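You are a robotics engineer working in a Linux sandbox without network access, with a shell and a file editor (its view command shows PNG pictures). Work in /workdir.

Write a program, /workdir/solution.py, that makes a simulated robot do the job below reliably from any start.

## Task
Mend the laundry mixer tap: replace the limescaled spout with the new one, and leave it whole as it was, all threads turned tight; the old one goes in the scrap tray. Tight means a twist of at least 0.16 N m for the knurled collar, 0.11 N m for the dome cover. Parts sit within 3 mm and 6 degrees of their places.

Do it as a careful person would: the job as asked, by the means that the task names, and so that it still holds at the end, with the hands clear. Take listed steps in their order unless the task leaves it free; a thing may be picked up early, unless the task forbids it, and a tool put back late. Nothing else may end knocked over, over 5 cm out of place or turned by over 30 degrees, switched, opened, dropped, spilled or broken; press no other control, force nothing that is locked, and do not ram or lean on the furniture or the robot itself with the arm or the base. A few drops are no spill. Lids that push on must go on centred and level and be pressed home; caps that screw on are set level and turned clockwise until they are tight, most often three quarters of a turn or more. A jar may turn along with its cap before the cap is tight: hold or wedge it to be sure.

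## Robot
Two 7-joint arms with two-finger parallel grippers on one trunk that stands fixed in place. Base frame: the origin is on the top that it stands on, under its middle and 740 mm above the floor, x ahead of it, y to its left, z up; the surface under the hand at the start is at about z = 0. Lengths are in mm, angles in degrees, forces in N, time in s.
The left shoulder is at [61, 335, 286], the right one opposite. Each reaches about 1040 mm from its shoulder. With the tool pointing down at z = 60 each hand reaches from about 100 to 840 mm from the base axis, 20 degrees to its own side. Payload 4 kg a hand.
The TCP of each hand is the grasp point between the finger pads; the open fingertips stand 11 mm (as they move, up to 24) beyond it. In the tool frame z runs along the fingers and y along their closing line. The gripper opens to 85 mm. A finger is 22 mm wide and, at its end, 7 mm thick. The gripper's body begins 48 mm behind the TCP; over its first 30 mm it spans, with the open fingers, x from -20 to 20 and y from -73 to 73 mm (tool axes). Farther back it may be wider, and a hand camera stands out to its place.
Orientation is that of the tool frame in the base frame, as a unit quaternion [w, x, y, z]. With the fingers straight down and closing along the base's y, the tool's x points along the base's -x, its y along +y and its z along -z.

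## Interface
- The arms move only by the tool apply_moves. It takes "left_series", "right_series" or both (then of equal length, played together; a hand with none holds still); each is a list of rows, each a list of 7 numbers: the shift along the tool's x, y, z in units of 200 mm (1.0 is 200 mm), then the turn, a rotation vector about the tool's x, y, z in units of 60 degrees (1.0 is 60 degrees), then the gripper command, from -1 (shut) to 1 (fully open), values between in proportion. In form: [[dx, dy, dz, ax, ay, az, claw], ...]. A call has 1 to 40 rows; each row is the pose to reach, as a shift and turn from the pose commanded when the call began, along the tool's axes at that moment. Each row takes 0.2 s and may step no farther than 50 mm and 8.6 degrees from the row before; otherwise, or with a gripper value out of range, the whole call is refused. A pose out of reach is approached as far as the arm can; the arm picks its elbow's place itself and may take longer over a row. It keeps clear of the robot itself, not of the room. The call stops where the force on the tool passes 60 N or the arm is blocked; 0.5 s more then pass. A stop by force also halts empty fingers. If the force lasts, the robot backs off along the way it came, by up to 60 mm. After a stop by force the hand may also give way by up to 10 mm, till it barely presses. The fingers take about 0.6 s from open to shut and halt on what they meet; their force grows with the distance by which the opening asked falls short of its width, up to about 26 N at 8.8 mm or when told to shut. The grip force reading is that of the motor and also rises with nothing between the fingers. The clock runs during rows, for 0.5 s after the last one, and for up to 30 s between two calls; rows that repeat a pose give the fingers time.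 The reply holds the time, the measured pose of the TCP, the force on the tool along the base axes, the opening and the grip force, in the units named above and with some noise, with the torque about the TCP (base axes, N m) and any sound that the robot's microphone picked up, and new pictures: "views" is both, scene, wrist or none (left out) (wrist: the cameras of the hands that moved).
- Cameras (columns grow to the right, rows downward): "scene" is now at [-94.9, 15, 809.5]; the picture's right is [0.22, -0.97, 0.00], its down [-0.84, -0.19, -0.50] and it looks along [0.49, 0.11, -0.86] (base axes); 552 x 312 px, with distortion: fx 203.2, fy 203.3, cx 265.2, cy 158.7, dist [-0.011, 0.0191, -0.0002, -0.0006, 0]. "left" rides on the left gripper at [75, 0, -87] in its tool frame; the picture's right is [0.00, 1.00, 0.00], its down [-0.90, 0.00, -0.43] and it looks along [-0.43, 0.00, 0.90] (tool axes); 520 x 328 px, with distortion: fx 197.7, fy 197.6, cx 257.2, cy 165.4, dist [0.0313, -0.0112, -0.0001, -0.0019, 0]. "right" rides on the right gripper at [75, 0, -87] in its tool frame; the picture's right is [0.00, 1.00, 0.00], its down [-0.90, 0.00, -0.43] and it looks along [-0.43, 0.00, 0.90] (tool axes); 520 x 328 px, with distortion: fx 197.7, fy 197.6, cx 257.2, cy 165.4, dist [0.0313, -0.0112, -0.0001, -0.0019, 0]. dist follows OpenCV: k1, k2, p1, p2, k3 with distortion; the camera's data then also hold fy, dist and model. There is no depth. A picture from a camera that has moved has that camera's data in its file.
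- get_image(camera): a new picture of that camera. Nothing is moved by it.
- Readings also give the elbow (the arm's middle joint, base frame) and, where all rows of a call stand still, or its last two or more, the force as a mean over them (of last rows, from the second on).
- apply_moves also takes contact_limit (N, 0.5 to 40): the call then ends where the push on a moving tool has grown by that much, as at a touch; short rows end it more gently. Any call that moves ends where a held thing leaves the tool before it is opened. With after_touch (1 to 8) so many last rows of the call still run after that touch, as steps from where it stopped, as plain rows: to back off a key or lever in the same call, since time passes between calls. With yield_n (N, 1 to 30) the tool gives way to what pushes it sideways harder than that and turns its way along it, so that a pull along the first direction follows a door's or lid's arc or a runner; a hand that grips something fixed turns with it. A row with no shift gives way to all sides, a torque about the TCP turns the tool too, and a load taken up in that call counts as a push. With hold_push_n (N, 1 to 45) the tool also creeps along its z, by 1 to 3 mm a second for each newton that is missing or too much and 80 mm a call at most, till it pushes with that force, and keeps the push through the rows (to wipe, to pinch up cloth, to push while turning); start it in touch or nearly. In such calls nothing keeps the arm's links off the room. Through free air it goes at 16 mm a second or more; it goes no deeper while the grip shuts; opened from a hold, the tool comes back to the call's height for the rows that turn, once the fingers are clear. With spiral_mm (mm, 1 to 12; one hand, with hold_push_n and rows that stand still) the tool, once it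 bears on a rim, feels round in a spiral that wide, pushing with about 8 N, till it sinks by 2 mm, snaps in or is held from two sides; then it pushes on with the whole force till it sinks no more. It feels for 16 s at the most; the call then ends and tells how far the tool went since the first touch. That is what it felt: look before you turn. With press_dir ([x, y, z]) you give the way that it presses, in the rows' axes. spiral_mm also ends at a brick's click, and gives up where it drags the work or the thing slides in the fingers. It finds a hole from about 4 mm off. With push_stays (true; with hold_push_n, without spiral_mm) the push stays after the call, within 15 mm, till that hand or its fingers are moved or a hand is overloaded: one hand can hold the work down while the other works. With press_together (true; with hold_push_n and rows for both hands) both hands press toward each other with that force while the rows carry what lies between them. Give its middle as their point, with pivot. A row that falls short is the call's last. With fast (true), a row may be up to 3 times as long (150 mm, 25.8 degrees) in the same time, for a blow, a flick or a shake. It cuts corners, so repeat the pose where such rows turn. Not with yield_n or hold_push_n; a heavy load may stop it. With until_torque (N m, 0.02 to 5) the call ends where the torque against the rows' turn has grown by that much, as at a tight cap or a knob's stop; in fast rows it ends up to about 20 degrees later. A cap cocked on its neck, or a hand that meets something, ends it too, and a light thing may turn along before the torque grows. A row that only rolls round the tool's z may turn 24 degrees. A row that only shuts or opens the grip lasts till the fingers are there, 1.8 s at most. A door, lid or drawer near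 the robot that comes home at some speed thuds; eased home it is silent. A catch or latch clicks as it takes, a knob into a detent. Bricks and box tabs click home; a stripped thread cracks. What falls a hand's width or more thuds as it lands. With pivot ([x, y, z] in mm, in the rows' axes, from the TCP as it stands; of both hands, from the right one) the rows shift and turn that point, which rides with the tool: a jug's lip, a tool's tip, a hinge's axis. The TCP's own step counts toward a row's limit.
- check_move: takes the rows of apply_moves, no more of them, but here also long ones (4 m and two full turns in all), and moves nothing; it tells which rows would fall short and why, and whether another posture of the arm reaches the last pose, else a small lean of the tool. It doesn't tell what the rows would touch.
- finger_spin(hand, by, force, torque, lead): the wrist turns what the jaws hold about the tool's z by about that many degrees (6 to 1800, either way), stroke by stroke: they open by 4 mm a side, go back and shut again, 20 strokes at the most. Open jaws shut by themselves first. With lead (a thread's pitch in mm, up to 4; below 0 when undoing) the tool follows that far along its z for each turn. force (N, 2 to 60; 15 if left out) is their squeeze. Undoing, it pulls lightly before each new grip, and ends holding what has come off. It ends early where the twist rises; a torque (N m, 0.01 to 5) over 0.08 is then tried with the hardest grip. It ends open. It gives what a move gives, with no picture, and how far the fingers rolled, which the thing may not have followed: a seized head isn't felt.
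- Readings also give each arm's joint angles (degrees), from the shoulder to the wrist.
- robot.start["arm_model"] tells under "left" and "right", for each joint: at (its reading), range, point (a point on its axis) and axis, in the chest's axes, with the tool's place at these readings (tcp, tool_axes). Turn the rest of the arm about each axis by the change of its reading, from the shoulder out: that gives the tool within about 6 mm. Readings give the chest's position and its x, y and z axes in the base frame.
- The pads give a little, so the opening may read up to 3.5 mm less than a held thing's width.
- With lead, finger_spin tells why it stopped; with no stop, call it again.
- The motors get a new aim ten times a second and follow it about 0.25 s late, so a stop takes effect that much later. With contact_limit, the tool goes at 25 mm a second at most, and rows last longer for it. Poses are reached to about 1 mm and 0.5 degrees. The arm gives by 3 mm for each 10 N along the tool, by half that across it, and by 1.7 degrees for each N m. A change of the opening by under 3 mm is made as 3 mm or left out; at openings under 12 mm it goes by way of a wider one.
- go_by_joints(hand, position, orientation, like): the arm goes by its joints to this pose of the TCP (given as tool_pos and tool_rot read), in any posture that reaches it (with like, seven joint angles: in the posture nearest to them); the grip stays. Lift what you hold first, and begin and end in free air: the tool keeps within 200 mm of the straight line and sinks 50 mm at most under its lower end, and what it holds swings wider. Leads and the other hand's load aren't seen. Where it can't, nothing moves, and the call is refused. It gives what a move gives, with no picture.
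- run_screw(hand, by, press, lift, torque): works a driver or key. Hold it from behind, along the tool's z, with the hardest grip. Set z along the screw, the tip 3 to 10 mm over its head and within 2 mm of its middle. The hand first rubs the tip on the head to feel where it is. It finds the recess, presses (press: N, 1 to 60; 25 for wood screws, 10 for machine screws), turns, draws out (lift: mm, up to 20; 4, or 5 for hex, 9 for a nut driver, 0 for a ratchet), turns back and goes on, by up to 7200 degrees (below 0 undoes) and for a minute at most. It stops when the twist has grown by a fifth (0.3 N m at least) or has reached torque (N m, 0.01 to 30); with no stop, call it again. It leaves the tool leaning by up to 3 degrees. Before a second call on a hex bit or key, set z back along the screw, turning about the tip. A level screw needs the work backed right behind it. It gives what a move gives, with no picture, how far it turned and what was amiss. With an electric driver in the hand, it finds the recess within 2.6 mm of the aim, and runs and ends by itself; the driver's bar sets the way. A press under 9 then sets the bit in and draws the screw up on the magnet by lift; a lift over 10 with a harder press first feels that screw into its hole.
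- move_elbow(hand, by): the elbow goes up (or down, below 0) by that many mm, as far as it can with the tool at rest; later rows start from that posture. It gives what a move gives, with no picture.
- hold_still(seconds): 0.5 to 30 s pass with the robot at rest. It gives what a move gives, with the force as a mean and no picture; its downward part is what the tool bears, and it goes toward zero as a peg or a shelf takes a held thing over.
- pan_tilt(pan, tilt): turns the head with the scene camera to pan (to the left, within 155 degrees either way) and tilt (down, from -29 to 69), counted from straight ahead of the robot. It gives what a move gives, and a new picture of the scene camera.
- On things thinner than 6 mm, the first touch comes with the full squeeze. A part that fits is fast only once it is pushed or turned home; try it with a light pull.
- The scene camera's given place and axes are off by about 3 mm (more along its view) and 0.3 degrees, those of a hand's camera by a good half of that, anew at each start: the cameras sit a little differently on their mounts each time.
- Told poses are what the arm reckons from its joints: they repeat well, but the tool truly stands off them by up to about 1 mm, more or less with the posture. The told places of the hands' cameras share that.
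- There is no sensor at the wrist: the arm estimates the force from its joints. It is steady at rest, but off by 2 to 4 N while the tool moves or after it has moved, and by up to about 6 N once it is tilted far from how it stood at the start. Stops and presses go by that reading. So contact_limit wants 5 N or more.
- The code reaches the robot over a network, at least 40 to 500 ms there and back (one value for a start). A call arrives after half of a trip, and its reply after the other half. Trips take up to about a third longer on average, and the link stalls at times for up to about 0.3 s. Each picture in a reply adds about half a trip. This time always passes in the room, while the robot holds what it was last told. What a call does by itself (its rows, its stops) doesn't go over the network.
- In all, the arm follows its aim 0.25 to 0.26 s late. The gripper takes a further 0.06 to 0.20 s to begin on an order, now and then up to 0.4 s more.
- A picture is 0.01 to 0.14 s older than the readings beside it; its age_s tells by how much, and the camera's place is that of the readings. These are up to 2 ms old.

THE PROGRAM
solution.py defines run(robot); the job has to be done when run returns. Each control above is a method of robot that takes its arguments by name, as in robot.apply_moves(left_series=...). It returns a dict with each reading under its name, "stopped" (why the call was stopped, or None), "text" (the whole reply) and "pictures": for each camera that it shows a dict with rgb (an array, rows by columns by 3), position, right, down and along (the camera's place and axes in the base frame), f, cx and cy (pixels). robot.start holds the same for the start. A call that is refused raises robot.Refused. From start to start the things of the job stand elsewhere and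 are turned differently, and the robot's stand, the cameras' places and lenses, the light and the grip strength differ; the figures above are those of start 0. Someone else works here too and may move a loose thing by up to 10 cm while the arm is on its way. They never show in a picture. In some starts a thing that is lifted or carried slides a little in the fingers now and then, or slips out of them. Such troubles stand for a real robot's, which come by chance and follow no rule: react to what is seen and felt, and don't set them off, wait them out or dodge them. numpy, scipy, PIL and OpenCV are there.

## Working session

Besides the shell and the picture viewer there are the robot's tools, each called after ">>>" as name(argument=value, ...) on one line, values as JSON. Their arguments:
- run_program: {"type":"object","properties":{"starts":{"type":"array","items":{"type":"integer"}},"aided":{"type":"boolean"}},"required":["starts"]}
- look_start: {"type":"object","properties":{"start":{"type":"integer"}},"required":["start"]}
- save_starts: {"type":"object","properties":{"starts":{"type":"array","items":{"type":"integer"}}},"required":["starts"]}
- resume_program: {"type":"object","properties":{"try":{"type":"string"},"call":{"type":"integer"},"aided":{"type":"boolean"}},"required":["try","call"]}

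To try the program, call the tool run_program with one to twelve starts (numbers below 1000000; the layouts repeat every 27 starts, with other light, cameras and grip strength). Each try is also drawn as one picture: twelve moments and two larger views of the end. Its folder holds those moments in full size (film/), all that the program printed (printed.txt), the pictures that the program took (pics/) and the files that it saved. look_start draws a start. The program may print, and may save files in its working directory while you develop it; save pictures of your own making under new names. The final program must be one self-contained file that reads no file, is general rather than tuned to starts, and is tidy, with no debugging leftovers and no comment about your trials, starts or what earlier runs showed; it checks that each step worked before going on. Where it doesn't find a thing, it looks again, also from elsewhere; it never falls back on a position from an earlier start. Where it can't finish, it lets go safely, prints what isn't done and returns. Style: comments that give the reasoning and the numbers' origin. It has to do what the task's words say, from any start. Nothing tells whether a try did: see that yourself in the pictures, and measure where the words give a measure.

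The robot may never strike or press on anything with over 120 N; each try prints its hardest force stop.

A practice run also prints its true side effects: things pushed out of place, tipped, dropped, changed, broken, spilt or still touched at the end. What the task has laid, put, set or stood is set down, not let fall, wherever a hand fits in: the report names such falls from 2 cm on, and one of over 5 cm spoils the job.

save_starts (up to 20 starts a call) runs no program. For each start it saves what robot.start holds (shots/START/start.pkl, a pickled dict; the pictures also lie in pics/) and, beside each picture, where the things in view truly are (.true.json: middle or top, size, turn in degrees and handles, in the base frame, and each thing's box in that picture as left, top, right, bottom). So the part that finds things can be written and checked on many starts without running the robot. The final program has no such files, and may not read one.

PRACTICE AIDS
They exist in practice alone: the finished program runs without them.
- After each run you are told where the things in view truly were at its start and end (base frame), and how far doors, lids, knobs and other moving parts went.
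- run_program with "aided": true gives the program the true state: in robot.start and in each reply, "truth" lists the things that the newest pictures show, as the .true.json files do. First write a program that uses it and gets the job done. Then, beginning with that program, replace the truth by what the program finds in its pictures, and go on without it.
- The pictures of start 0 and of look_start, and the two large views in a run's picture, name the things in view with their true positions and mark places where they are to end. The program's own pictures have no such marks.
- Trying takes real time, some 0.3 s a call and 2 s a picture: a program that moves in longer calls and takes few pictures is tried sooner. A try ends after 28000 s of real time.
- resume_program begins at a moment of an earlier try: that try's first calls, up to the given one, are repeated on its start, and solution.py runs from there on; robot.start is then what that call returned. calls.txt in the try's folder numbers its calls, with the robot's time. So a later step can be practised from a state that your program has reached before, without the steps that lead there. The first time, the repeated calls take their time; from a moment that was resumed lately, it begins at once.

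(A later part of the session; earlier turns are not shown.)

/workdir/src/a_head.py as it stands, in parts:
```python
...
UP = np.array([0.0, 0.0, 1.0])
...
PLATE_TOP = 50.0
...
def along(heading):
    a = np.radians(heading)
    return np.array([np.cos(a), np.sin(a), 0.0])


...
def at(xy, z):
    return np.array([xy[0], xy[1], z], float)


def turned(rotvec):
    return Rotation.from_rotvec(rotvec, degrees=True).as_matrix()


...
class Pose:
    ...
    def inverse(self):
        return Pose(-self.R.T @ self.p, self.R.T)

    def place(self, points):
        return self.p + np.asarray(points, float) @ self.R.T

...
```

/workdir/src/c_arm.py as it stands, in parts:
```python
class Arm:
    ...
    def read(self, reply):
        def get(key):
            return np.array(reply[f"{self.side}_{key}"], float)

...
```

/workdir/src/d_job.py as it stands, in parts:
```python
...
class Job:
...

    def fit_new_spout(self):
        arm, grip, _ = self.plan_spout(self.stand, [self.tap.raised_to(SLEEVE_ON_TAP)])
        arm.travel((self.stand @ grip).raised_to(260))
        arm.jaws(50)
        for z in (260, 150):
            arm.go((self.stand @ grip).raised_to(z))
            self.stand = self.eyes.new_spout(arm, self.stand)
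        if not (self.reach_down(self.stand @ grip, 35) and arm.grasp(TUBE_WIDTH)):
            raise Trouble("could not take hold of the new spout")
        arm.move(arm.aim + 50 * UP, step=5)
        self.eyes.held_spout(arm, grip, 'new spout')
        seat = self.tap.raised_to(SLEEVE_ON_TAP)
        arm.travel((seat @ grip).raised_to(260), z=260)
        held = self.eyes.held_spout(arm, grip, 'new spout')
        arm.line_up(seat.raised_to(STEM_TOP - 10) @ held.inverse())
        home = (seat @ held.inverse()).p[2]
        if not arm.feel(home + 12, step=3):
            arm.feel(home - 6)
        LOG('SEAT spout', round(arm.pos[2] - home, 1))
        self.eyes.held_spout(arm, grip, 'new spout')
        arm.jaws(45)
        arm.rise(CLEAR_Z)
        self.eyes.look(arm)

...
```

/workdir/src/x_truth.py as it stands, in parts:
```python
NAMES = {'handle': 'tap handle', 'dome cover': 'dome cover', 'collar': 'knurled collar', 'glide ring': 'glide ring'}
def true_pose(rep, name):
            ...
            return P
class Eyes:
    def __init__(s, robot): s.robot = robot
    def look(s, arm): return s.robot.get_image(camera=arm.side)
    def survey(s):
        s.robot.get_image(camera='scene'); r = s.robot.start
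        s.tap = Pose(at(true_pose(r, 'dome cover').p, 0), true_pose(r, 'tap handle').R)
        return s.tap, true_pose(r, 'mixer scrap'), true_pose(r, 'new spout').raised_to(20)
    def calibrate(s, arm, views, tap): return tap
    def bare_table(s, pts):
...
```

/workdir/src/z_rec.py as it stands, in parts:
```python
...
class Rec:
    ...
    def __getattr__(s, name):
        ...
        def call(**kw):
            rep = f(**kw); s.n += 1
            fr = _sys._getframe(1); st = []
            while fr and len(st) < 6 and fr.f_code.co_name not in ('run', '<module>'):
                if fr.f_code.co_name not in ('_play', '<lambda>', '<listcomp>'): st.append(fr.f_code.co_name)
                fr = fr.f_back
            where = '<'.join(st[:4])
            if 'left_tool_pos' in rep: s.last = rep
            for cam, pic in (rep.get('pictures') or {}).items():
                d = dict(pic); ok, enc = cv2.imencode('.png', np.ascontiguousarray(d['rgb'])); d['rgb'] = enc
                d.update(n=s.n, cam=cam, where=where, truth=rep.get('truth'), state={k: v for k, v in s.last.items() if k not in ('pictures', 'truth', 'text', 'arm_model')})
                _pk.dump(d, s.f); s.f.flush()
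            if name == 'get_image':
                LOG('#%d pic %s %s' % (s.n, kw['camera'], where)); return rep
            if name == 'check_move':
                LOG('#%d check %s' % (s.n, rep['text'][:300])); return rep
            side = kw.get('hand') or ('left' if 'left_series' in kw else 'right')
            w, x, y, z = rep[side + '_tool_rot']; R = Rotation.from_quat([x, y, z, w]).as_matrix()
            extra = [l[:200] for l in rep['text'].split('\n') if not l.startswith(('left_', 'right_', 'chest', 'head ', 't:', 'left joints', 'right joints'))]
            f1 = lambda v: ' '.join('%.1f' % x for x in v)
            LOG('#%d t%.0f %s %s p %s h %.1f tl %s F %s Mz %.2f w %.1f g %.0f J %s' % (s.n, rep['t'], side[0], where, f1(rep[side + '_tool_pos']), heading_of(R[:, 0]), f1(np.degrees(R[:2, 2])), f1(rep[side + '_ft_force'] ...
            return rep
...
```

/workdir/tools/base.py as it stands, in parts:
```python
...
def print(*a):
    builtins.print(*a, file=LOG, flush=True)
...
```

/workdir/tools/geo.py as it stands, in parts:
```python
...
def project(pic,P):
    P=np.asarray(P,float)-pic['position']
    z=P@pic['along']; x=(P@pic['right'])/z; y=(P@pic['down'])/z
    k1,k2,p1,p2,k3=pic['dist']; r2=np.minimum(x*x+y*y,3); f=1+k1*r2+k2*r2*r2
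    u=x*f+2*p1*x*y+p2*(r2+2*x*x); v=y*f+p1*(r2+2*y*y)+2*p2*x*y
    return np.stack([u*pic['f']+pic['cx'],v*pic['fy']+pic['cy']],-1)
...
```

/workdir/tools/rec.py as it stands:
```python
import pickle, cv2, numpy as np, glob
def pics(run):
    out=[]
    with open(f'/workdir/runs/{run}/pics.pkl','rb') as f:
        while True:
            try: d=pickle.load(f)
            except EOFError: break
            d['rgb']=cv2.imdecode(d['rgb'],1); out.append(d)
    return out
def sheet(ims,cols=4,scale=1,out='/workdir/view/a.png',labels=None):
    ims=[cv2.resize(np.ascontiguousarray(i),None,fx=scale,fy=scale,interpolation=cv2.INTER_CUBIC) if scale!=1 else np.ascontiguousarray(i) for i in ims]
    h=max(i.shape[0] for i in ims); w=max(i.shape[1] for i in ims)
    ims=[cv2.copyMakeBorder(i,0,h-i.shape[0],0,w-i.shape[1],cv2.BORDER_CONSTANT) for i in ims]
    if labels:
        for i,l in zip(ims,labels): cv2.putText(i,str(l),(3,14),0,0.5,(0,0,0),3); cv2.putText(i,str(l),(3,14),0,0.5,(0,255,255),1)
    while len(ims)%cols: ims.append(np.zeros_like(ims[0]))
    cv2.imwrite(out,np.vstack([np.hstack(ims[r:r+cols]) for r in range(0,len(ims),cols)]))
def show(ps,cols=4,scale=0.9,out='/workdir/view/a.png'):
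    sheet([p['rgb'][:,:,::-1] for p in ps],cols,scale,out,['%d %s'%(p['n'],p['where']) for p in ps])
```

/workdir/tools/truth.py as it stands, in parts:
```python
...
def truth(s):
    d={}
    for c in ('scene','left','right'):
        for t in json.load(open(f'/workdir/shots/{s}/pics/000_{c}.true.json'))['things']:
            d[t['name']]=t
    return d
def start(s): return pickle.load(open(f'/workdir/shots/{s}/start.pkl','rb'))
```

```bash
cd /workdir && grep '^T ' runs/022_start21/log.txt
```

```text
T dome cover cmd 38.4 hand 38.4 part -90.0 z 160.0  Mz 0.20 0.20 0.21 w 47.2
T dome cover cmd 40.4 hand 40.2 part -88.0 z 160.0  Mz -0.08 -0.08 -0.08 w 47.2
T dome cover cmd 42.4 hand 41.9 part -86.0 z 160.0  Mz -0.02 0.00 0.00 w 47.2
T dome cover cmd 44.4 hand 44.0 part -84.0 z 160.0  Mz 0.00 0.05 0.04 w 47.2
T dome cover cmd 48.4 hand 48.0 part -80.0 z 160.0  Mz -0.09 -0.05 -0.05 w 47.2
T dome cover cmd 53.4 hand 53.2 part -75.0 z 160.0  Mz 0.00 0.03 0.03 w 47.2
T dome cover cmd 58.4 hand 58.2 part -70.0 z 160.0  Mz 0.08 0.10 0.11 w 47.2
T dome cover cmd 68.4 hand 68.2 part -60.0 z 160.0  Mz 0.02 0.02 0.04 w 47.2
T dome cover cmd 78.4 hand 78.4 part -51.0 z 160.0  Mz 0.09 0.09 0.11 w 47.2
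T dome cover cmd 98.4 hand 98.3 part -31.0 z 160.0  Mz 0.13 0.10 0.15 w 47.2
T dome cover cmd 78.4 hand 78.7 part -51.0 z 160.0  Mz 0.05 0.06 0.09 w 47.2
T dome cover cmd 68.4 hand 68.5 part -61.0 z 160.0  Mz 0.03 0.02 0.03 w 47.2
T dome cover cmd 58.4 hand 58.6 part -71.0 z 160.0  Mz 0.08 0.13 0.08 w 47.2
T dome cover cmd 53.4 hand 53.7 part -76.0 z 160.0  Mz 0.27 0.28 0.22 w 47.2
T dome cover cmd 48.4 hand 48.5 part -82.0 z 160.0  Mz 0.21 0.15 0.19 w 47.2
T dome cover cmd 44.4 hand 44.7 part -86.0 z 160.0  Mz 0.18 0.18 0.22 w 47.2
T dome cover cmd 41.4 hand 41.8 part -89.0 z 160.0  Mz 0.21 0.27 0.25 w 47.2
T dome cover cmd 38.4 hand 40.0 part -90.0 z 160.0  Mz 0.86 0.90 0.87 w 47.2
T dome cover cmd 35.4 hand 36.8 part -90.0 z 160.0  Mz 0.92 0.90 0.82 w 47.6
T dome cover cmd 32.4 hand 33.7 part -90.0 z 160.0  Mz 0.83 0.85 0.74 w 47.9
T dome cover cmd 29.4 hand 30.5 part -90.0 z 160.0  Mz 0.65 0.66 0.67 w 47.9
T dome cover cmd 26.4 hand 27.4 part -90.0 z 160.0  Mz 0.61 0.58 0.56 w 47.9
T dome cover cmd 23.4 hand 24.2 part -90.0 z 160.0  Mz 0.34 0.29 0.31 w 47.6
T dome cover cmd 20.4 hand 21.1 part -90.0 z 160.0  Mz 0.43 0.38 0.35 w 47.2
T dome cover cmd 23.4 hand 23.1 part -88.0 z 160.0  Mz -0.14 -0.09 -0.02 w 47.2
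T dome cover cmd 26.4 hand 26.2 part -85.0 z 160.0  Mz -0.13 -0.10 -0.11 w 47.2
T dome cover cmd 29.4 hand 29.2 part -82.0 z 160.0  Mz -0.06 -0.06 -0.03 w 47.2
T dome cover cmd 32.4 hand 32.0 part -79.0 z 160.0  Mz -0.17 -0.17 -0.17 w 47.2
T dome cover cmd 37.4 hand 37.2 part -74.0 z 160.0  Mz -0.13 -0.10 -0.10 w 47.2
T dome cover cmd 42.4 hand 42.5 part -69.0 z 160.0  Mz -0.02 -0.01 -0.02 w 47.2
T collar cmd 38.4 hand 38.6 part -90.0 z 145.0  Mz 0.17 0.18 0.18 w 46.9
T collar cmd 40.4 hand 39.7 part -90.0 z 145.0  Mz -0.13 -0.11 -0.12 w 46.9
T collar cmd 42.4 hand 42.5 part -90.0 z 145.0  Mz -0.12 -0.09 -0.09 w 46.5
T collar cmd 44.4 hand 43.9 part -89.0 z 145.0  Mz -0.23 -0.21 -0.21 w 46.5
T collar cmd 48.4 hand 47.8 part -85.0 z 145.0  Mz -0.17 -0.13 -0.11 w 46.5
T collar cmd 53.4 hand 53.2 part -80.0 z 145.0  Mz -0.20 -0.16 -0.16 w 46.5
T collar cmd 58.4 hand 58.2 part -75.0 z 145.0  Mz -0.18 -0.16 -0.14 w 45.8
T collar cmd 68.4 hand 68.2 part -65.0 z 145.0  Mz -0.03 0.01 0.02 w 45.8
T collar cmd 78.4 hand 78.3 part -55.0 z 145.0  Mz -0.10 -0.06 -0.06 w 45.8
T collar cmd 98.4 hand 98.6 part -35.0 z 145.0  Mz -0.09 -0.08 -0.06 w 45.8
T collar cmd 78.4 hand 78.6 part -55.0 z 145.0  Mz 0.11 0.10 0.09 w 45.8
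T collar cmd 68.4 hand 68.6 part -65.0 z 145.0  Mz 0.09 0.07 0.07 w 45.8
T collar cmd 58.4 hand 58.9 part -75.0 z 145.0  Mz 0.17 0.17 0.16 w 45.8
T collar cmd 53.4 hand 53.9 part -80.0 z 145.0  Mz 0.31 0.26 0.27 w 45.8
T collar cmd 48.4 hand 48.9 part -85.0 z 145.0  Mz 0.41 0.39 0.39 w 45.8
T collar cmd 44.4 hand 45.0 part -89.0 z 145.0  Mz 0.35 0.31 0.32 w 45.8
T collar cmd 41.4 hand 43.2 part -90.0 z 145.0  Mz 1.03 0.99 0.99 w 46.5
T collar cmd 38.4 hand 40.0 part -90.0 z 145.0  Mz 1.19 1.12 1.11 w 46.9
T collar cmd 35.4 hand 36.9 part -90.0 z 145.0  Mz 0.86 0.84 0.79 w 47.2
T collar cmd 32.4 hand 33.6 part -90.0 z 145.0  Mz 0.77 0.73 0.76 w 47.6
T collar cmd 29.4 hand 30.4 part -90.0 z 145.0  Mz 0.71 0.65 0.62 w 47.6
T collar cmd 26.4 hand 27.3 part -90.0 z 145.0  Mz 0.59 0.59 0.57 w 47.6
T collar cmd 23.4 hand 24.0 part -90.0 z 145.0  Mz 0.43 0.42 0.34 w 47.2
T collar cmd 20.4 hand 21.1 part -90.0 z 145.0  Mz 0.36 0.33 0.31 w 46.9
T collar cmd 23.4 hand 22.6 part -88.0 z 145.0  Mz -0.32 -0.31 -0.32 w 46.9
T collar cmd 26.4 hand 26.4 part -85.0 z 145.0  Mz -0.27 -0.04 -0.07 w 46.9
T collar cmd 29.4 hand 28.7 part -82.0 z 145.0  Mz -0.30 -0.29 -0.28 w 46.9
T collar cmd 32.4 hand 32.0 part -79.0 z 145.0  Mz -0.25 -0.22 -0.23 w 46.9
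T collar cmd 37.4 hand 36.9 part -74.0 z 145.0  Mz -0.23 -0.20 -0.20 w 46.9
T collar cmd 42.4 hand 42.3 part -69.0 z 145.0  Mz -0.07 -0.05 -0.04 w 46.9
```

```bash
cd /workdir
cat > tools/data.py <<'EOF'
import sys,glob,os,pickle,numpy as np,cv2
sys.path.insert(0,'/workdir/tools')
from rec import *
NAMES = {'handle': 'tap handle', 'dome cover': 'dome cover', 'collar': 'knurled collar', 'glide ring': 'glide ring'}
def runs(pat='0[12][90]_'): return sorted((os.path.basename(r) for r in glob.glob('/workdir/runs/%s*'%pat) if os.path.exists(r+'/pics.pkl') and os.path.basename(r)[:3]!='010'),key=lambda r:(r[:3],int(r.split('start')[1])))
def load(*mods):
    g={}
    src=''.join(open('/workdir/src/'+m).read() for m in mods)
    t=open('/workdir/src/x_truth.py').read()
    src+='\n'+t[:t.index('class Eyes')]
    import types; m=types.ModuleType('sol'); sys.modules['sol']=m
    exec(compile(src,'sol','exec'),m.__dict__); open('/tmp/sol_src.py','w').write(src)
    return m
def toolpose(S,p):
    c=p['cam']; w,x,y,z=p['state'][c+'_tool_rot']
    return S.Pose(np.array(p['state'][c+'_tool_pos'],float),S.Rotation.from_quat([x,y,z,w]).as_matrix())
EOF
cat > /tmp/v1.py <<'EOF'
import sys; sys.path.insert(0,'/workdir/tools')
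from data import *; import geo
S=load('a_head.py')
ims=[]
for r in runs()[:14:2]:
    ps=[p for p in pics(r) if 'pick_up' in p['where']]
    row={}
    for p in ps:
        T=toolpose(S,p)
        best=min(NAMES,key=lambda k: np.linalg.norm((S.true_pose(p,NAMES[k]).p if S.true_pose(p,NAMES[k]) else 1e4)-S.at(T.p,0)))
        P=S.true_pose(p,NAMES[best]); uv=geo.project(p,P.p+[0,0,10]).round().astype(int)
        h=50 if T.p[2]<150 else 33
        c=cv2.getRectSubPix(p['rgb'],(2*h,2*h),tuple(uv.astype(float)))
        row[(best,T.p[2]<150)]=cv2.resize(c[:,:,::-1],(220,220),interpolation=cv2.INTER_CUBIC)
    ims+=[row.get((k,n),np.zeros((220,220,3),np.uint8)) for n in (False,True) for k in NAMES]
sheet(ims,8)
EOF
python3 /tmp/v1.py
```

```text
(no output)
```

View /workdir/view/a.png

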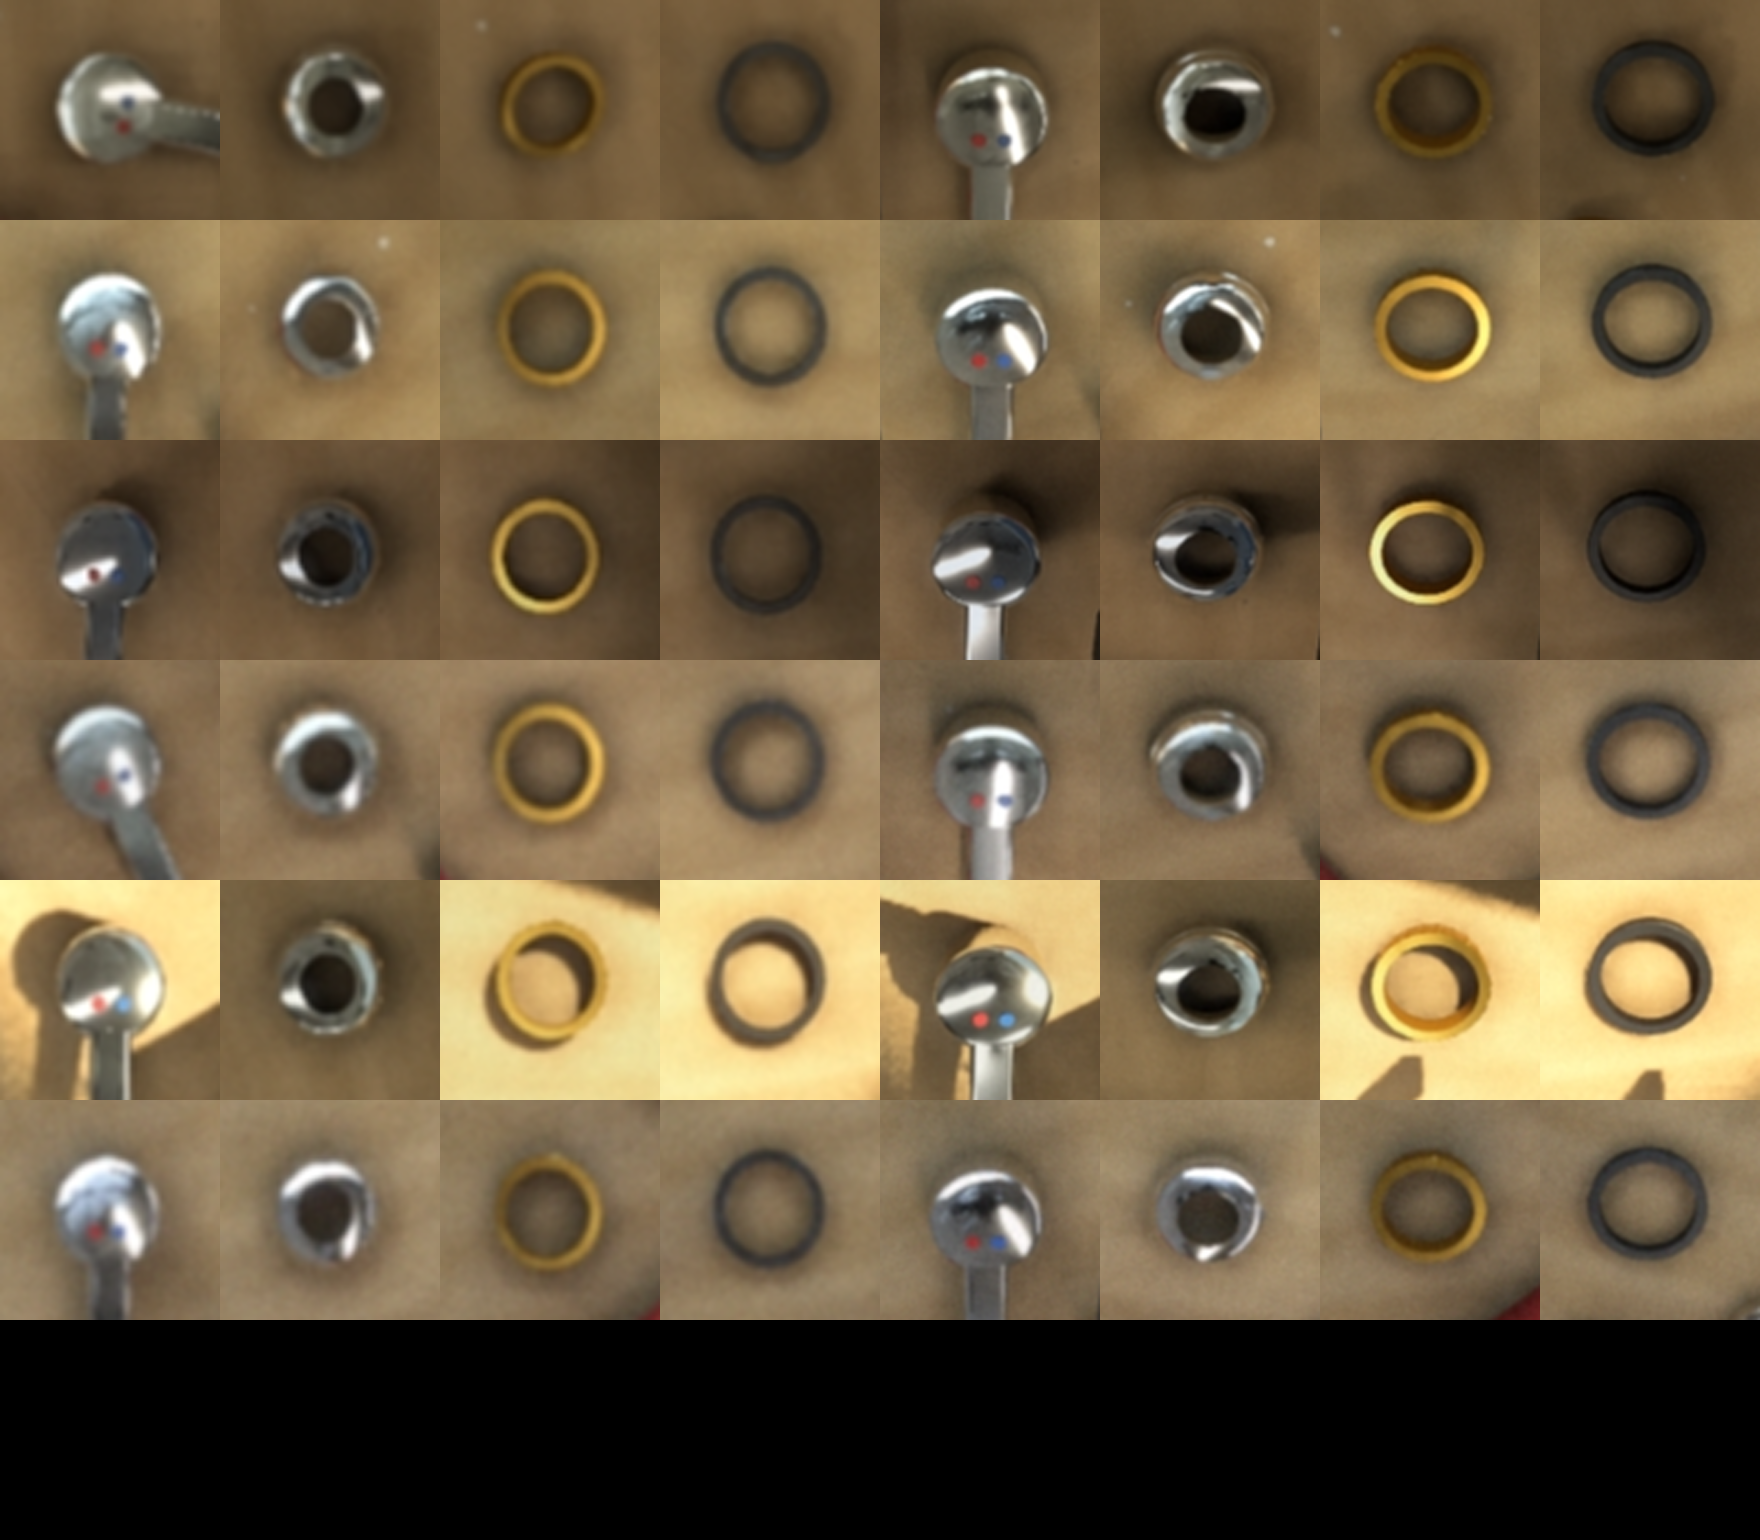

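```bash
cd /workdir && cat > /tmp/v2.py <<'EOF'
import sys; sys.path.insert(0,'/workdir/tools')
from data import *; import geo
ims=[]
for r in ['019_start17','020_start5','020_start8','020_start21','020_start28']:
    ps=[p for p in pics(r) if 'fit_new_spout' in p['where'] and 'calib' not in p['where'] or 'tray' in p['where'] and p['cam']!='scene' or p['where'].startswith('look<scrap')]
    for p in ps:
        if 'held' in p['where'] and ps.index(p) if False else False: continue
    ps=ps[:4]+ps[5:6]+ps[7:8]
    ims+=[p['rgb'][:,100:420,::-1] for p in ps]
sheet(ims,6,1.0)
EOF
python3 /tmp/v2.py
```

```text
(no output)
```

View /workdir/view/a.png

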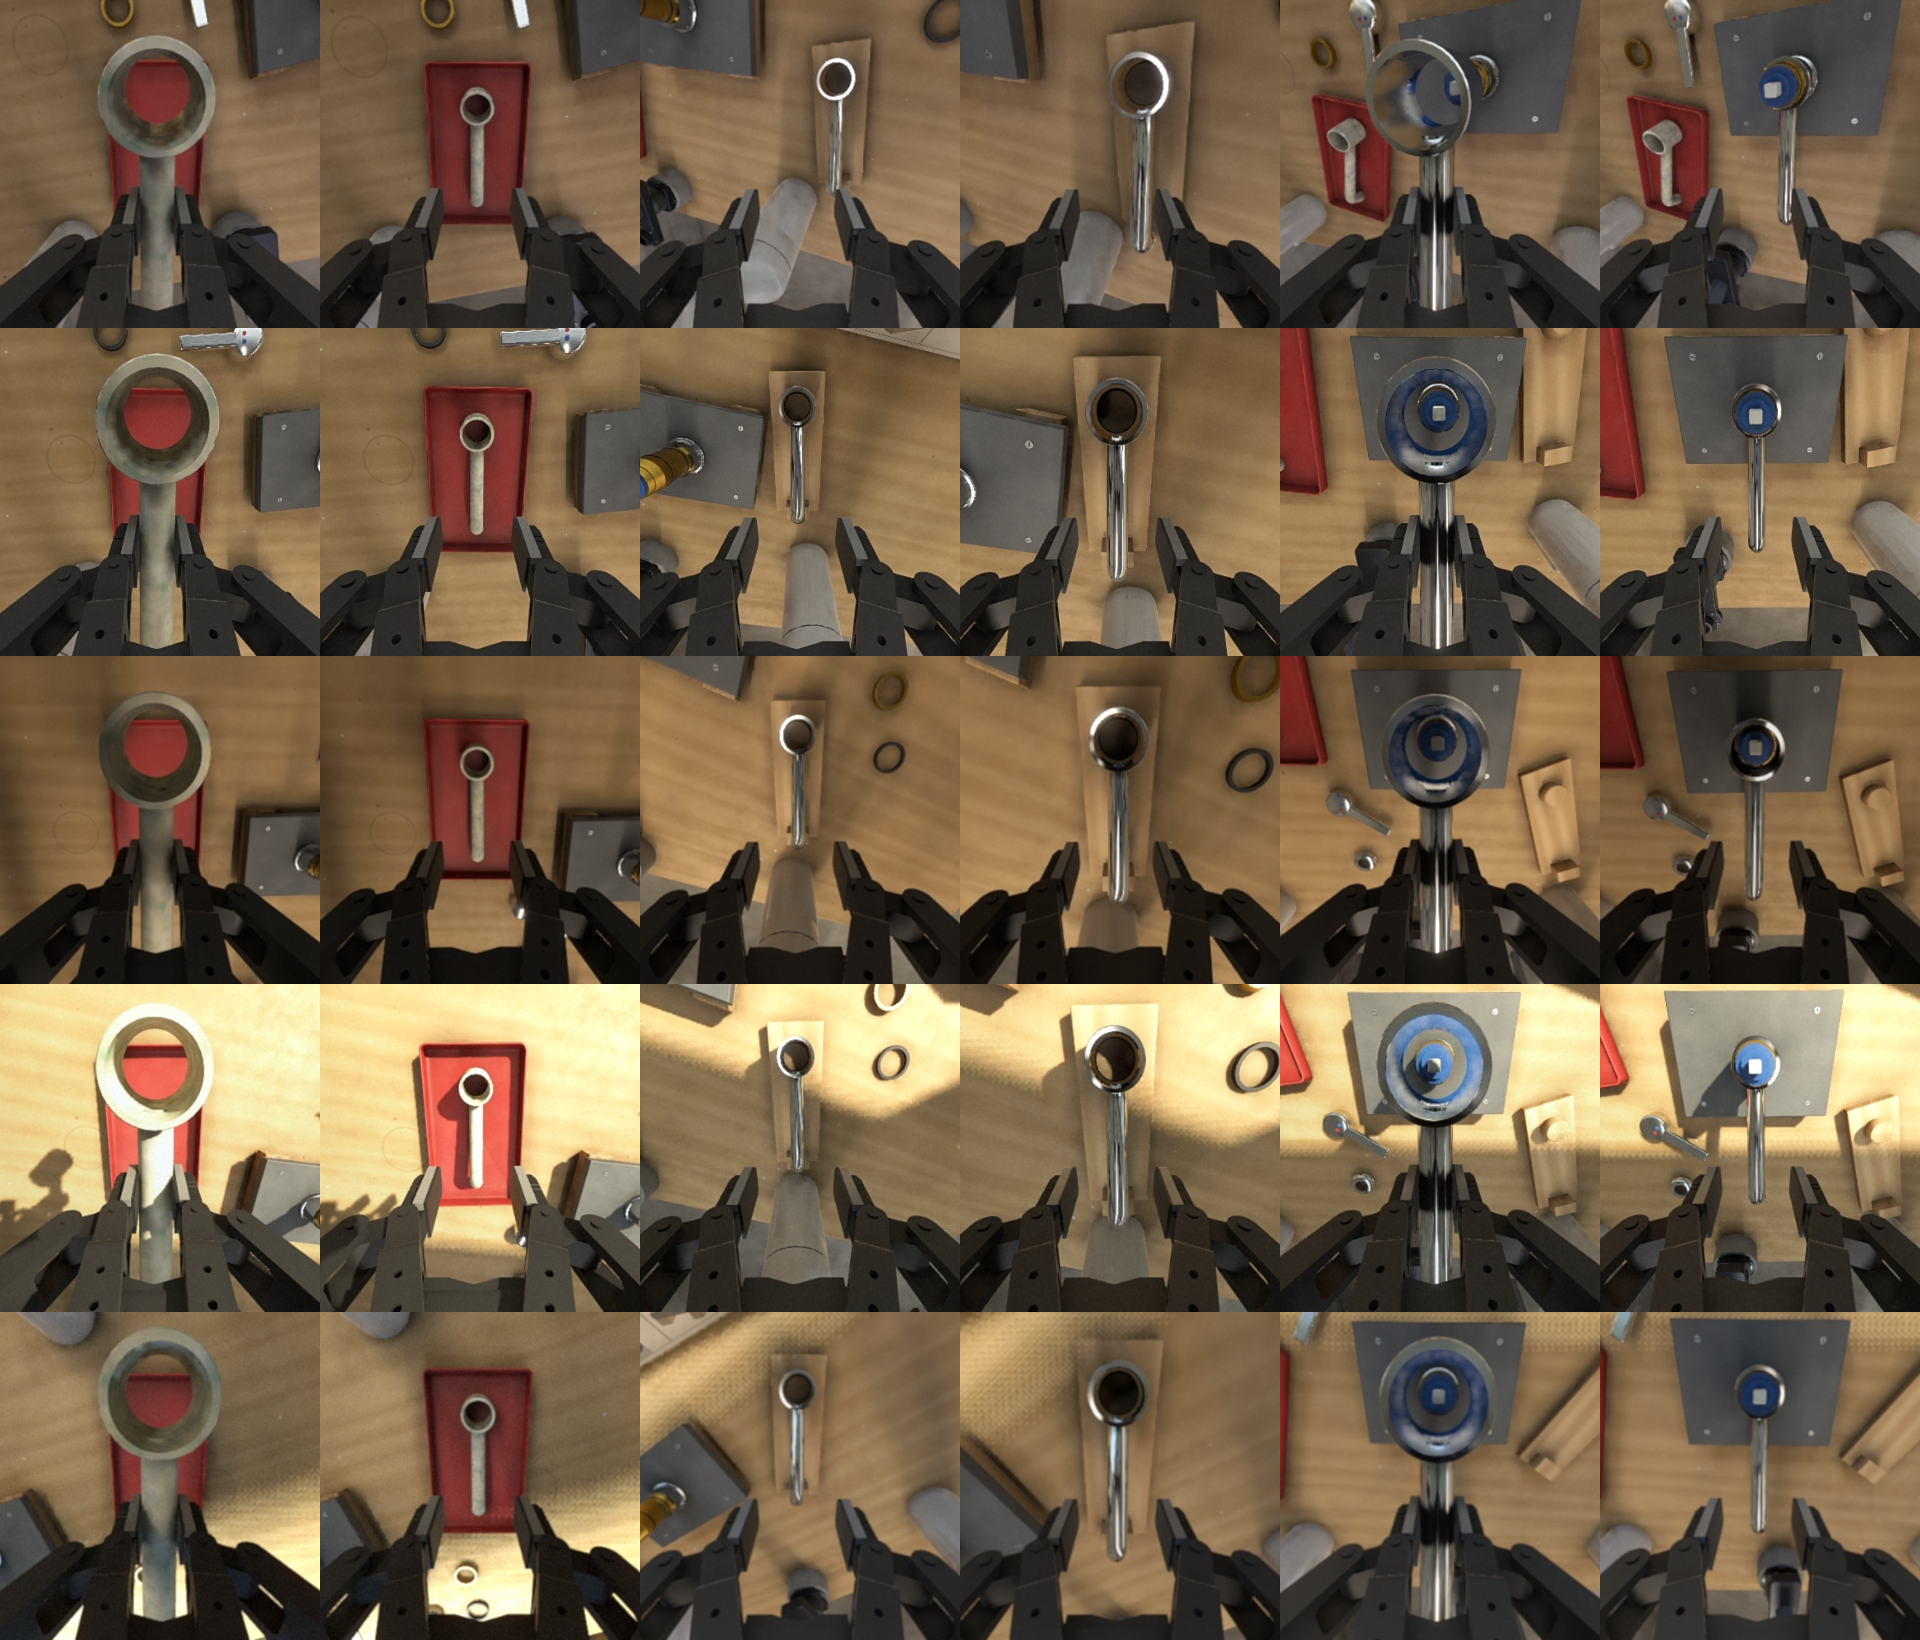

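```bash
cd /workdir && cat > src/b_view.py <<'EOF'
class View:
    def __init__(self, picture, opening=None, mount=np.zeros(6)):
        self.picture, self.mount = picture, mount
        self.axes = np.array([picture["right"], picture["down"], picture["along"]], float)
        self.position = np.array(picture["position"], float)
        self.rgb = cv2.GaussianBlur(np.asarray(picture["rgb"], np.float32), (0, 0), 0.7)
        red, green, blue = cv2.split(np.log(self.rgb + 15))
        self.colour = cv2.merge([(red + green + blue) / 3, 1.5 * (red - green), 1.5 * (green - blue)])
        self.clear = np.zeros(red.shape, np.float32)
        self.clear[3:-3, 3:-3] = 1
        if opening is not None:
            rows, columns = np.indices(red.shape)
            beside = abs(columns - picture["cx"]) > 0.75 * opening - 2
            self.clear[(rows > picture["cy"] + 18) & beside | (rows > picture["cy"] + 115)] = 0

    def project(self, points, mount=None):
        mount = self.mount if mount is None else mount
        local = ((points - self.position) @ self.axes.T - mount[:3]) @ turned(mount[3:])
        x, y = np.moveaxis(local[..., :2] / np.maximum(local[..., 2:], 1.0), -1, 0)
        pic = self.picture
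        k1, k2, p1, p2, k3 = pic.get("dist", np.zeros(5))
        r2 = np.minimum(x * x + y * y, 3.0)
        radial = 1 + r2 * (k1 + r2 * (k2 + r2 * k3))
        u = x * radial + 2 * p1 * x * y + p2 * (r2 + 2 * x * x)
        v = y * radial + 2 * p2 * x * y + p1 * (r2 + 2 * y * y)
        return np.stack([u * pic["f"] + pic["cx"], v * pic.get("fy", pic["f"]) + pic["cy"]], -1)

    @staticmethod
    def read(image, pixels):
        where = np.clip(np.atleast_3d(pixels.T).T, -9, 9999).astype(np.float32)
        values = cv2.remap(image, where, None, cv2.INTER_LINEAR)
        return values.reshape(pixels.shape[:-1] + image.shape[2:])

    def sees(self, pixels):
        return self.read(self.clear, pixels) > 0.99


class Chart:
    def __init__(self, centre, radius, cell):
        self.cell, self.half = cell, int(radius / cell)
        steps = cell * np.arange(-self.half, self.half + 1)
        self.points = at(centre, 0) + np.stack(np.meshgrid(steps, steps, [0.0], indexing="ij"), -1)[:, :, 0]

    def lay(self, view, image, z):
        pixels = view.project(self.points + z * UP)
        return view.read(image, pixels), view.sees(pixels)

    def blend(self, views, image_of, z):
        laid = [self.lay(view, image_of(view), z) for view in views]
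        return sum(values * seen for values, seen in laid) / np.maximum(sum(seen for _, seen in laid), 1)

    def edges(self, views, z):
        total, count = 0j, 0
        for view in views:
            colour, seen = self.lay(view, view.colour, z)
            dx, dy = (cv2.Sobel(colour, cv2.CV_32F, *order) / 8 for order in ((0, 1), (1, 0)))
            slope = dx + 1j * dy
            seen = cv2.erode(seen.astype(np.uint8), np.ones((3, 3)))
            total = total + seen * (slope ** 2).sum(-1) / ((abs(slope) ** 2).sum(-1) + 0.05 ** 2)
            count = count + seen
        return (total / np.maximum(count, 1)).astype(np.complex64)

    def peaks(self, scores, headings, z, count, apart):
        best, which = scores.max(0), scores.argmax(0)
        for _ in range(count):
            index = np.unravel_index(best.argmax(), best.shape)
            yield float(best[index]), Pose.level(at(self.points[index], z), headings[which[index]])
            best = np.where(np.linalg.norm(self.points - self.points[index], axis=-1) < apart, -1.0, best)

    def box(self, length, width, heading):
        reach = int(np.hypot(length, width) / 2 / self.cell) + 1
        x, y = self.cell * (np.indices((2 * reach + 1,) * 2) - reach)
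        c, s, _ = along(heading)
        inside = np.minimum(length / 2 - abs(c * x + s * y), width / 2 - abs(c * y - s * x))
        return np.clip(inside / self.cell + 0.5, 0, 1).astype(np.float32)

    def sums(self, values, length, width, heading):
        return cv2.filter2D(values.astype(np.float32), -1, self.box(length, width, heading),
                            borderType=cv2.BORDER_CONSTANT) * self.cell ** 2


def rim(radius, z, eye=None, foot=None, inner=False, count=40):
    outward = np.array([along(a) for a in np.arange(count) * 360 / count])
    heights = np.full(count, float(z))
    if eye is not None and foot is not None:
        heights[(outward @ eye > radius) != inner] = foot
    return np.stack([radius * outward + np.outer(heights, UP), np.cross(UP, outward)], 1)


def line(a, b, count):
    a, b = np.array(a, float), np.array(b, float)
    points = a + np.outer((np.arange(count) + 0.5) / count, b - a)
    return np.stack([points, np.tile((b - a) / np.linalg.norm(b - a), (count, 1))], 1)


def rod(a, b, radius, eye, count):
    axis = line(a, b, count)
    side = np.cross(axis[:, 1], UP if eye is None else eye - axis[:, 0])
    side = radius * side / np.linalg.norm(side, axis=1, keepdims=True)
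    return np.concatenate([axis + sign * np.stack([side, 0 * side], 1) for sign in (1, -1)])


def search(views, outline, centre, radius, z, headings=(0,), cell=2.0, count=3):
    samples = outline(None)
    chart = Chart(centre, radius + np.linalg.norm(samples[:, 0, :2], axis=1).max() + cell, cell)
    inner = Chart(centre, radius, cell)
    levels = 4 * np.round(samples[:, 0, 2] / 4)
    fields = {level: chart.edges(views, z + level) for level in set(levels)}
    size = 2 * inner.half + 1
    scores = np.zeros((len(headings), size, size), np.float32)
    for score, heading in zip(scores, headings):
        for (point, tangent), level in zip(samples @ turned(heading * UP).T, levels):
            i, j = np.round(point[:2] / cell).astype(int) + chart.half - inner.half
            across = np.complex64(-(tangent[0] - 1j * tangent[1]) ** 2)
            score += (fields[level][i:i + size, j:j + size] * across).real / len(samples)
    return list(inner.peaks(scores, headings, z, count, 20))


def fit(views, outline, pose, spread, mount_spread=np.zeros(6), reaches=(4, 3, 2, 1.5, 1.5)):
    sigma = np.r_[spread, mount_spread].astype(float)
    free = np.flatnonzero(sigma)

    def posed(x):
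        return pose @ Pose(x[:3], turned(x[3:6]))

    def pixels(view, x, points):
        return view.project(posed(x).place(points), view.mount + x[6:])

    x = np.zeros(12)
    for reach in reaches:
        rows, misses, strengths = [], [], []
        for view in views:
            points, tangents = np.moveaxis(outline(posed(x).inverse().place(view.position)), 1, 0)
            here = pixels(view, x, points)
            normal = (pixels(view, x, points + tangents) - here) @ [[0, 1], [-1, 0]]
            normal /= np.maximum(np.linalg.norm(normal, axis=1, keepdims=True), 1e-9)
            offsets = np.arange(-reach, reach + 0.01, 0.125)
            probes = here[:, None] + offsets[:, None] * normal[:, None]
            half = 0.6 * normal[:, None]
            step = np.linalg.norm(view.read(view.colour, probes + half) - view.read(view.colour, probes - half), axis=-1)
            best = (step * np.exp(-0.5 * (offsets / (1.5 * reach)) ** 2)).argmax(1)
            strength = step[np.arange(len(best)), best] * (abs(offsets[best]) < reach)
            slopes = [((pixels(view, x + 0.1 * np.eye(12)[k], points) - here) * normal).sum(1) / 0.1 for k in free]
            seen = view.sees(here)
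            rows.append(np.transpose(slopes)[seen])
            misses.append(offsets[best][seen])
            strengths.append(strength[seen])
        J, miss, strength = map(np.concatenate, (rows, misses, strengths))
        trust = strength ** 2 / (strength ** 2 + 0.08 ** 2)
        prior, change = 1 / sigma[free] ** 2, np.zeros(len(free))
        for _ in range(5):
            weight = trust / (1 + ((miss - J @ change) / (0.4 * reach)) ** 2)
            change = np.linalg.solve((J.T * weight) @ J + np.diag(prior), (J.T * weight) @ miss - prior * x[free])
        x[free] += change
    support = (trust * (abs(miss - J @ change) < 1.0)).sum() / max(len(miss), 20)
    return posed(x), float(support), x[6:]


EOF
cat > src/b_things.py <<'EOF'
def plate_outline(eye):
    corners = [(75, 100, PLATE_TOP), (-75, 100, PLATE_TOP), (-75, -100, PLATE_TOP), (75, -100, PLATE_TOP)]
    return np.concatenate([line(corners[k - 1], corners[k], 30) for k in range(4)])


def warmth(view):
    return view.colour[..., 1] + view.colour[..., 2]


def redness(view):
    return np.clip((view.colour[..., 1] - 0.55 - 0.5 * view.colour[..., 2]) / 0.2, 0, 1)


def wood_level(view):
    warm = warmth(view)[(view.clear > 0) & (redness(view) == 0) & (view.rgb[..., 0] > 60)]
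    return np.percentile(warm, 90)


def woodness(view):
    share = 1 - (wood_level(view) - warmth(view)) / 0.65
    glare = np.clip((view.rgb[..., 0] - 235) / 15, 0, 1)
    return np.maximum(np.clip((share - 0.35) / 0.3, 0, 1), glare) * (1 - redness(view))


def find_plate(views):
    chart, headings = Chart((450, 0), 600, 6.0), np.arange(0, 180, 5)
    wood = chart.blend(views, woodness, PLATE_TOP)
    grey = chart.blend(views, lambda view: 1 - woodness(view) - redness(view), PLATE_TOP)
    scores = []
    for heading in headings:
        inside = chart.sums(grey, 150, 200, heading) / (150 * 200)
        core = chart.sums(wood, 150, 200, heading)
        ends = (chart.sums(wood, 190, 200, heading) - core) / (40 * 200)
        sides = (chart.sums(wood, 150, 240, heading) - core) / (150 * 40)
        scores.append(inside * ends * sides)
    return list(chart.peaks(np.array(scores), headings, 0, 3, 80))


def find_tray(views, centre, radius):
    chart, headings = Chart(centre, radius + 160, 4.0), np.arange(0, 180, 3)
    evidence = chart.blend(views, lambda view: redness(view) - woodness(view), 18)
    scores = np.array([chart.sums(evidence, 270, 160, heading) / (270 * 160) for heading in headings])
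    return next(chart.peaks(scores, headings, 4, 1, 0))


EOF
cat > /tmp/t1.py <<'EOF'
import sys,time; sys.path.insert(0,'/workdir/tools')
from data import *; import truth as T
S=load('a_head.py','b_view.py','b_things.py')
ims=[]
def one(tag,pic,rep):
    t0=time.time(); v=S.View(pic); tap=S.true_pose(rep,'dome cover').p; f=S.true_pose(rep,'tap handle').heading; tr=S.true_pose(rep,'mixer scrap')
    c=S.find_plate([v]); s,P=c[0]; st,Q=S.find_tray([v],(400,0),600)
    print(tag,'plate',np.round(P.p-tap)[:2],round((P.heading-f+90)%180-90),'%.2f next %.2f'%(s,c[1][0]),'| tray',np.round(Q.p-tr.p)[:2],round((Q.heading-tr.heading+90)%180-90),'%.2f'%st,'wood %.2f'%S.wood_level(v),'%.1fs'%(time.time()-t0))
    ims.append(np.dstack([v.rgb[...,2]*0.4,S.woodness(v)*150+v.rgb[...,1]*0.4,S.redness(v)*150+v.rgb[...,0]*0.4]).astype(np.uint8))
for s in range(40):
    one(s,T.start(s)['pictures']['scene'],{'truth':list(T.truth(s).values())})
sheet([ims[i] for i in (0,6,8,9,10,14,17,21,26,28,37,39)],4,0.85)
EOF
python3 /tmp/t1.py
```

```text
0 plate [-6.  6.] 0 0.44 next 0.39 | tray [ 9. 12.] -1 0.96 wood 0.78 0.9s
1 plate [-4. 10.] 0 0.46 next 0.40 | tray [1. 6.] 2 0.96 wood 0.88 0.8s
2 plate [-6.  2.] 0 0.40 next 0.39 | tray [3. 3.] 1 0.97 wood 0.90 0.8s
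3 plate [0. 8.] 0 0.47 next 0.39 | tray [4. 9.] 0 0.95 wood 0.87 0.9s
4 plate [-6.  2.] 0 0.44 next 0.37 | tray [2. 2.] -1 0.98 wood 0.78 0.8s
5 plate [-6.  4.] 0 0.45 next 0.38 | tray [0. 3.] 1 0.97 wood 0.85 0.8s
6 plate [-336.  410.] -15 0.52 next 0.50 | tray [ 5. 11.] 2 0.93 wood 0.92 0.9s
7 plate [-2.  6.] 0 0.55 next 0.39 | tray [5. 4.] 1 0.96 wood 0.75 0.8s
8 plate [-6.  2.] 0 0.50 next 0.38 | tray [6. 5.] 1 0.97 wood 0.93 0.8s
9 plate [ 0. -4.] 0 0.51 next 0.40 | tray [9. 0.] 0 0.95 wood 0.75 0.9s
10 plate [-4.  0.] 5 0.49 next 0.44 | tray [ 5. -1.] -1 0.94 wood 0.79 0.8s
11 plate [0. 8.] 0 0.43 next 0.39 | tray [10.  8.] -1 0.93 wood 0.65 0.8s
12 plate [-4.  2.] 0 0.45 next 0.39 | tray [5. 2.] 2 0.99 wood 0.72 0.8s
13 plate [2. 0.] 0 0.48 next 0.39 | tray [10. -1.] 1 0.99 wood 0.76 0.8s
14 plate [2. 0.] 0 0.39 next 0.39 | tray [8. 9.] 0 0.99 wood 0.80 0.8s
15 plate [-294.  -74.] 70 0.44 next 0.41 | tray [-2. -7.] 0 0.98 wood 0.83 0.9s
16 plate [-6.  2.] 0 0.45 next 0.39 | tray [4. 0.] 0 0.99 wood 0.85 0.8s
17 plate [2. 0.] 0 0.43 next 0.39 | tray [ 8. -1.] 1 0.97 wood 0.65 0.8s
18 plate [-2.  4.] 0 0.51 next 0.43 | tray [8. 7.] 0 0.95 wood 0.80 0.8s
19 plate [-4.  4.] 0 0.49 next 0.43 | tray [8. 9.] -1 0.96 wood 0.93 0.8s
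20 plate [-170. -442.] -85 0.41 next 0.41 | tray [ 1. -1.] 0 0.97 wood 0.81 0.8s
21 plate [-6. -4.] 0 0.56 next 0.37 | tray [0. 0.] 1 0.93 wood 0.80 0.8s
22 plate [-4.  4.] 0 0.50 next 0.39 | tray [7. 1.] -1 0.96 wood 0.78 0.8s
23 plate [6. 2.] 0 0.46 next 0.39 | tray [11.  7.] 1 0.98 wood 0.77 0.8s
24 plate [ 0. 10.] 0 0.42 next 0.39 | tray [ 8. 10.] 1 0.99 wood 0.78 0.8s
25 plate [-6.  2.] 0 0.54 next 0.44 | tray [2. 3.] 0 0.96 wood 0.77 0.8s
26 plate [-6.  4.] 0 0.46 next 0.38 | tray [3. 4.] 1 0.96 wood 0.66 0.8s
27 plate [-6.  0.] 0 0.42 next 0.39 | tray [9. 4.] -1 0.96 wood 0.84 0.9s
28 plate [-4. -2.] 0 0.53 next 0.38 | tray [-3. -2.] 2 0.90 wood 0.80 0.8s
29 plate [-6.  2.] 0 0.47 next 0.39 | tray [-1.  3.] 1 0.99 wood 0.89 0.8s
30 plate [6. 2.] 0 0.40 next 0.40 | tray [12.  5.] 0 0.94 wood 0.73 0.9s
31 plate [-6.  2.] 0 0.52 next 0.37 | tray [2. 2.] 2 0.98 wood 0.83 0.8s
32 plate [ 18. -32.] -90 0.46 next 0.41 | tray [4. 3.] 1 0.97 wood 0.76 0.8s
33 plate [0. 8.] 0 0.47 next 0.39 | tray [4. 7.] -1 0.94 wood 0.89 0.9s
34 plate [-2.  0.] 0 0.48 next 0.40 | tray [ 5. -4.] 1 0.95 wood 0.77 0.8s
35 plate [ 0. -4.] 0 0.47 next 0.38 | tray [14. -7.] -2 0.97 wood 0.84 0.8s
36 plate [0. 2.] 0 0.41 next 0.39 | tray [9. 4.] 0 0.99 wood 0.78 0.8s
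37 plate [-34. -24.] 70 0.47 next 0.47 | tray [9. 3.] -1 0.97 wood 0.70 0.8s
38 plate [ -6. -34.] -90 0.39 next 0.38 | tray [6. 4.] 2 0.96 wood 0.94 0.8s
39 plate [-4.  8.] 0 0.49 next 0.40 | tray [ 2. 10.] 2 0.98 wood 0.68 0.9s
```

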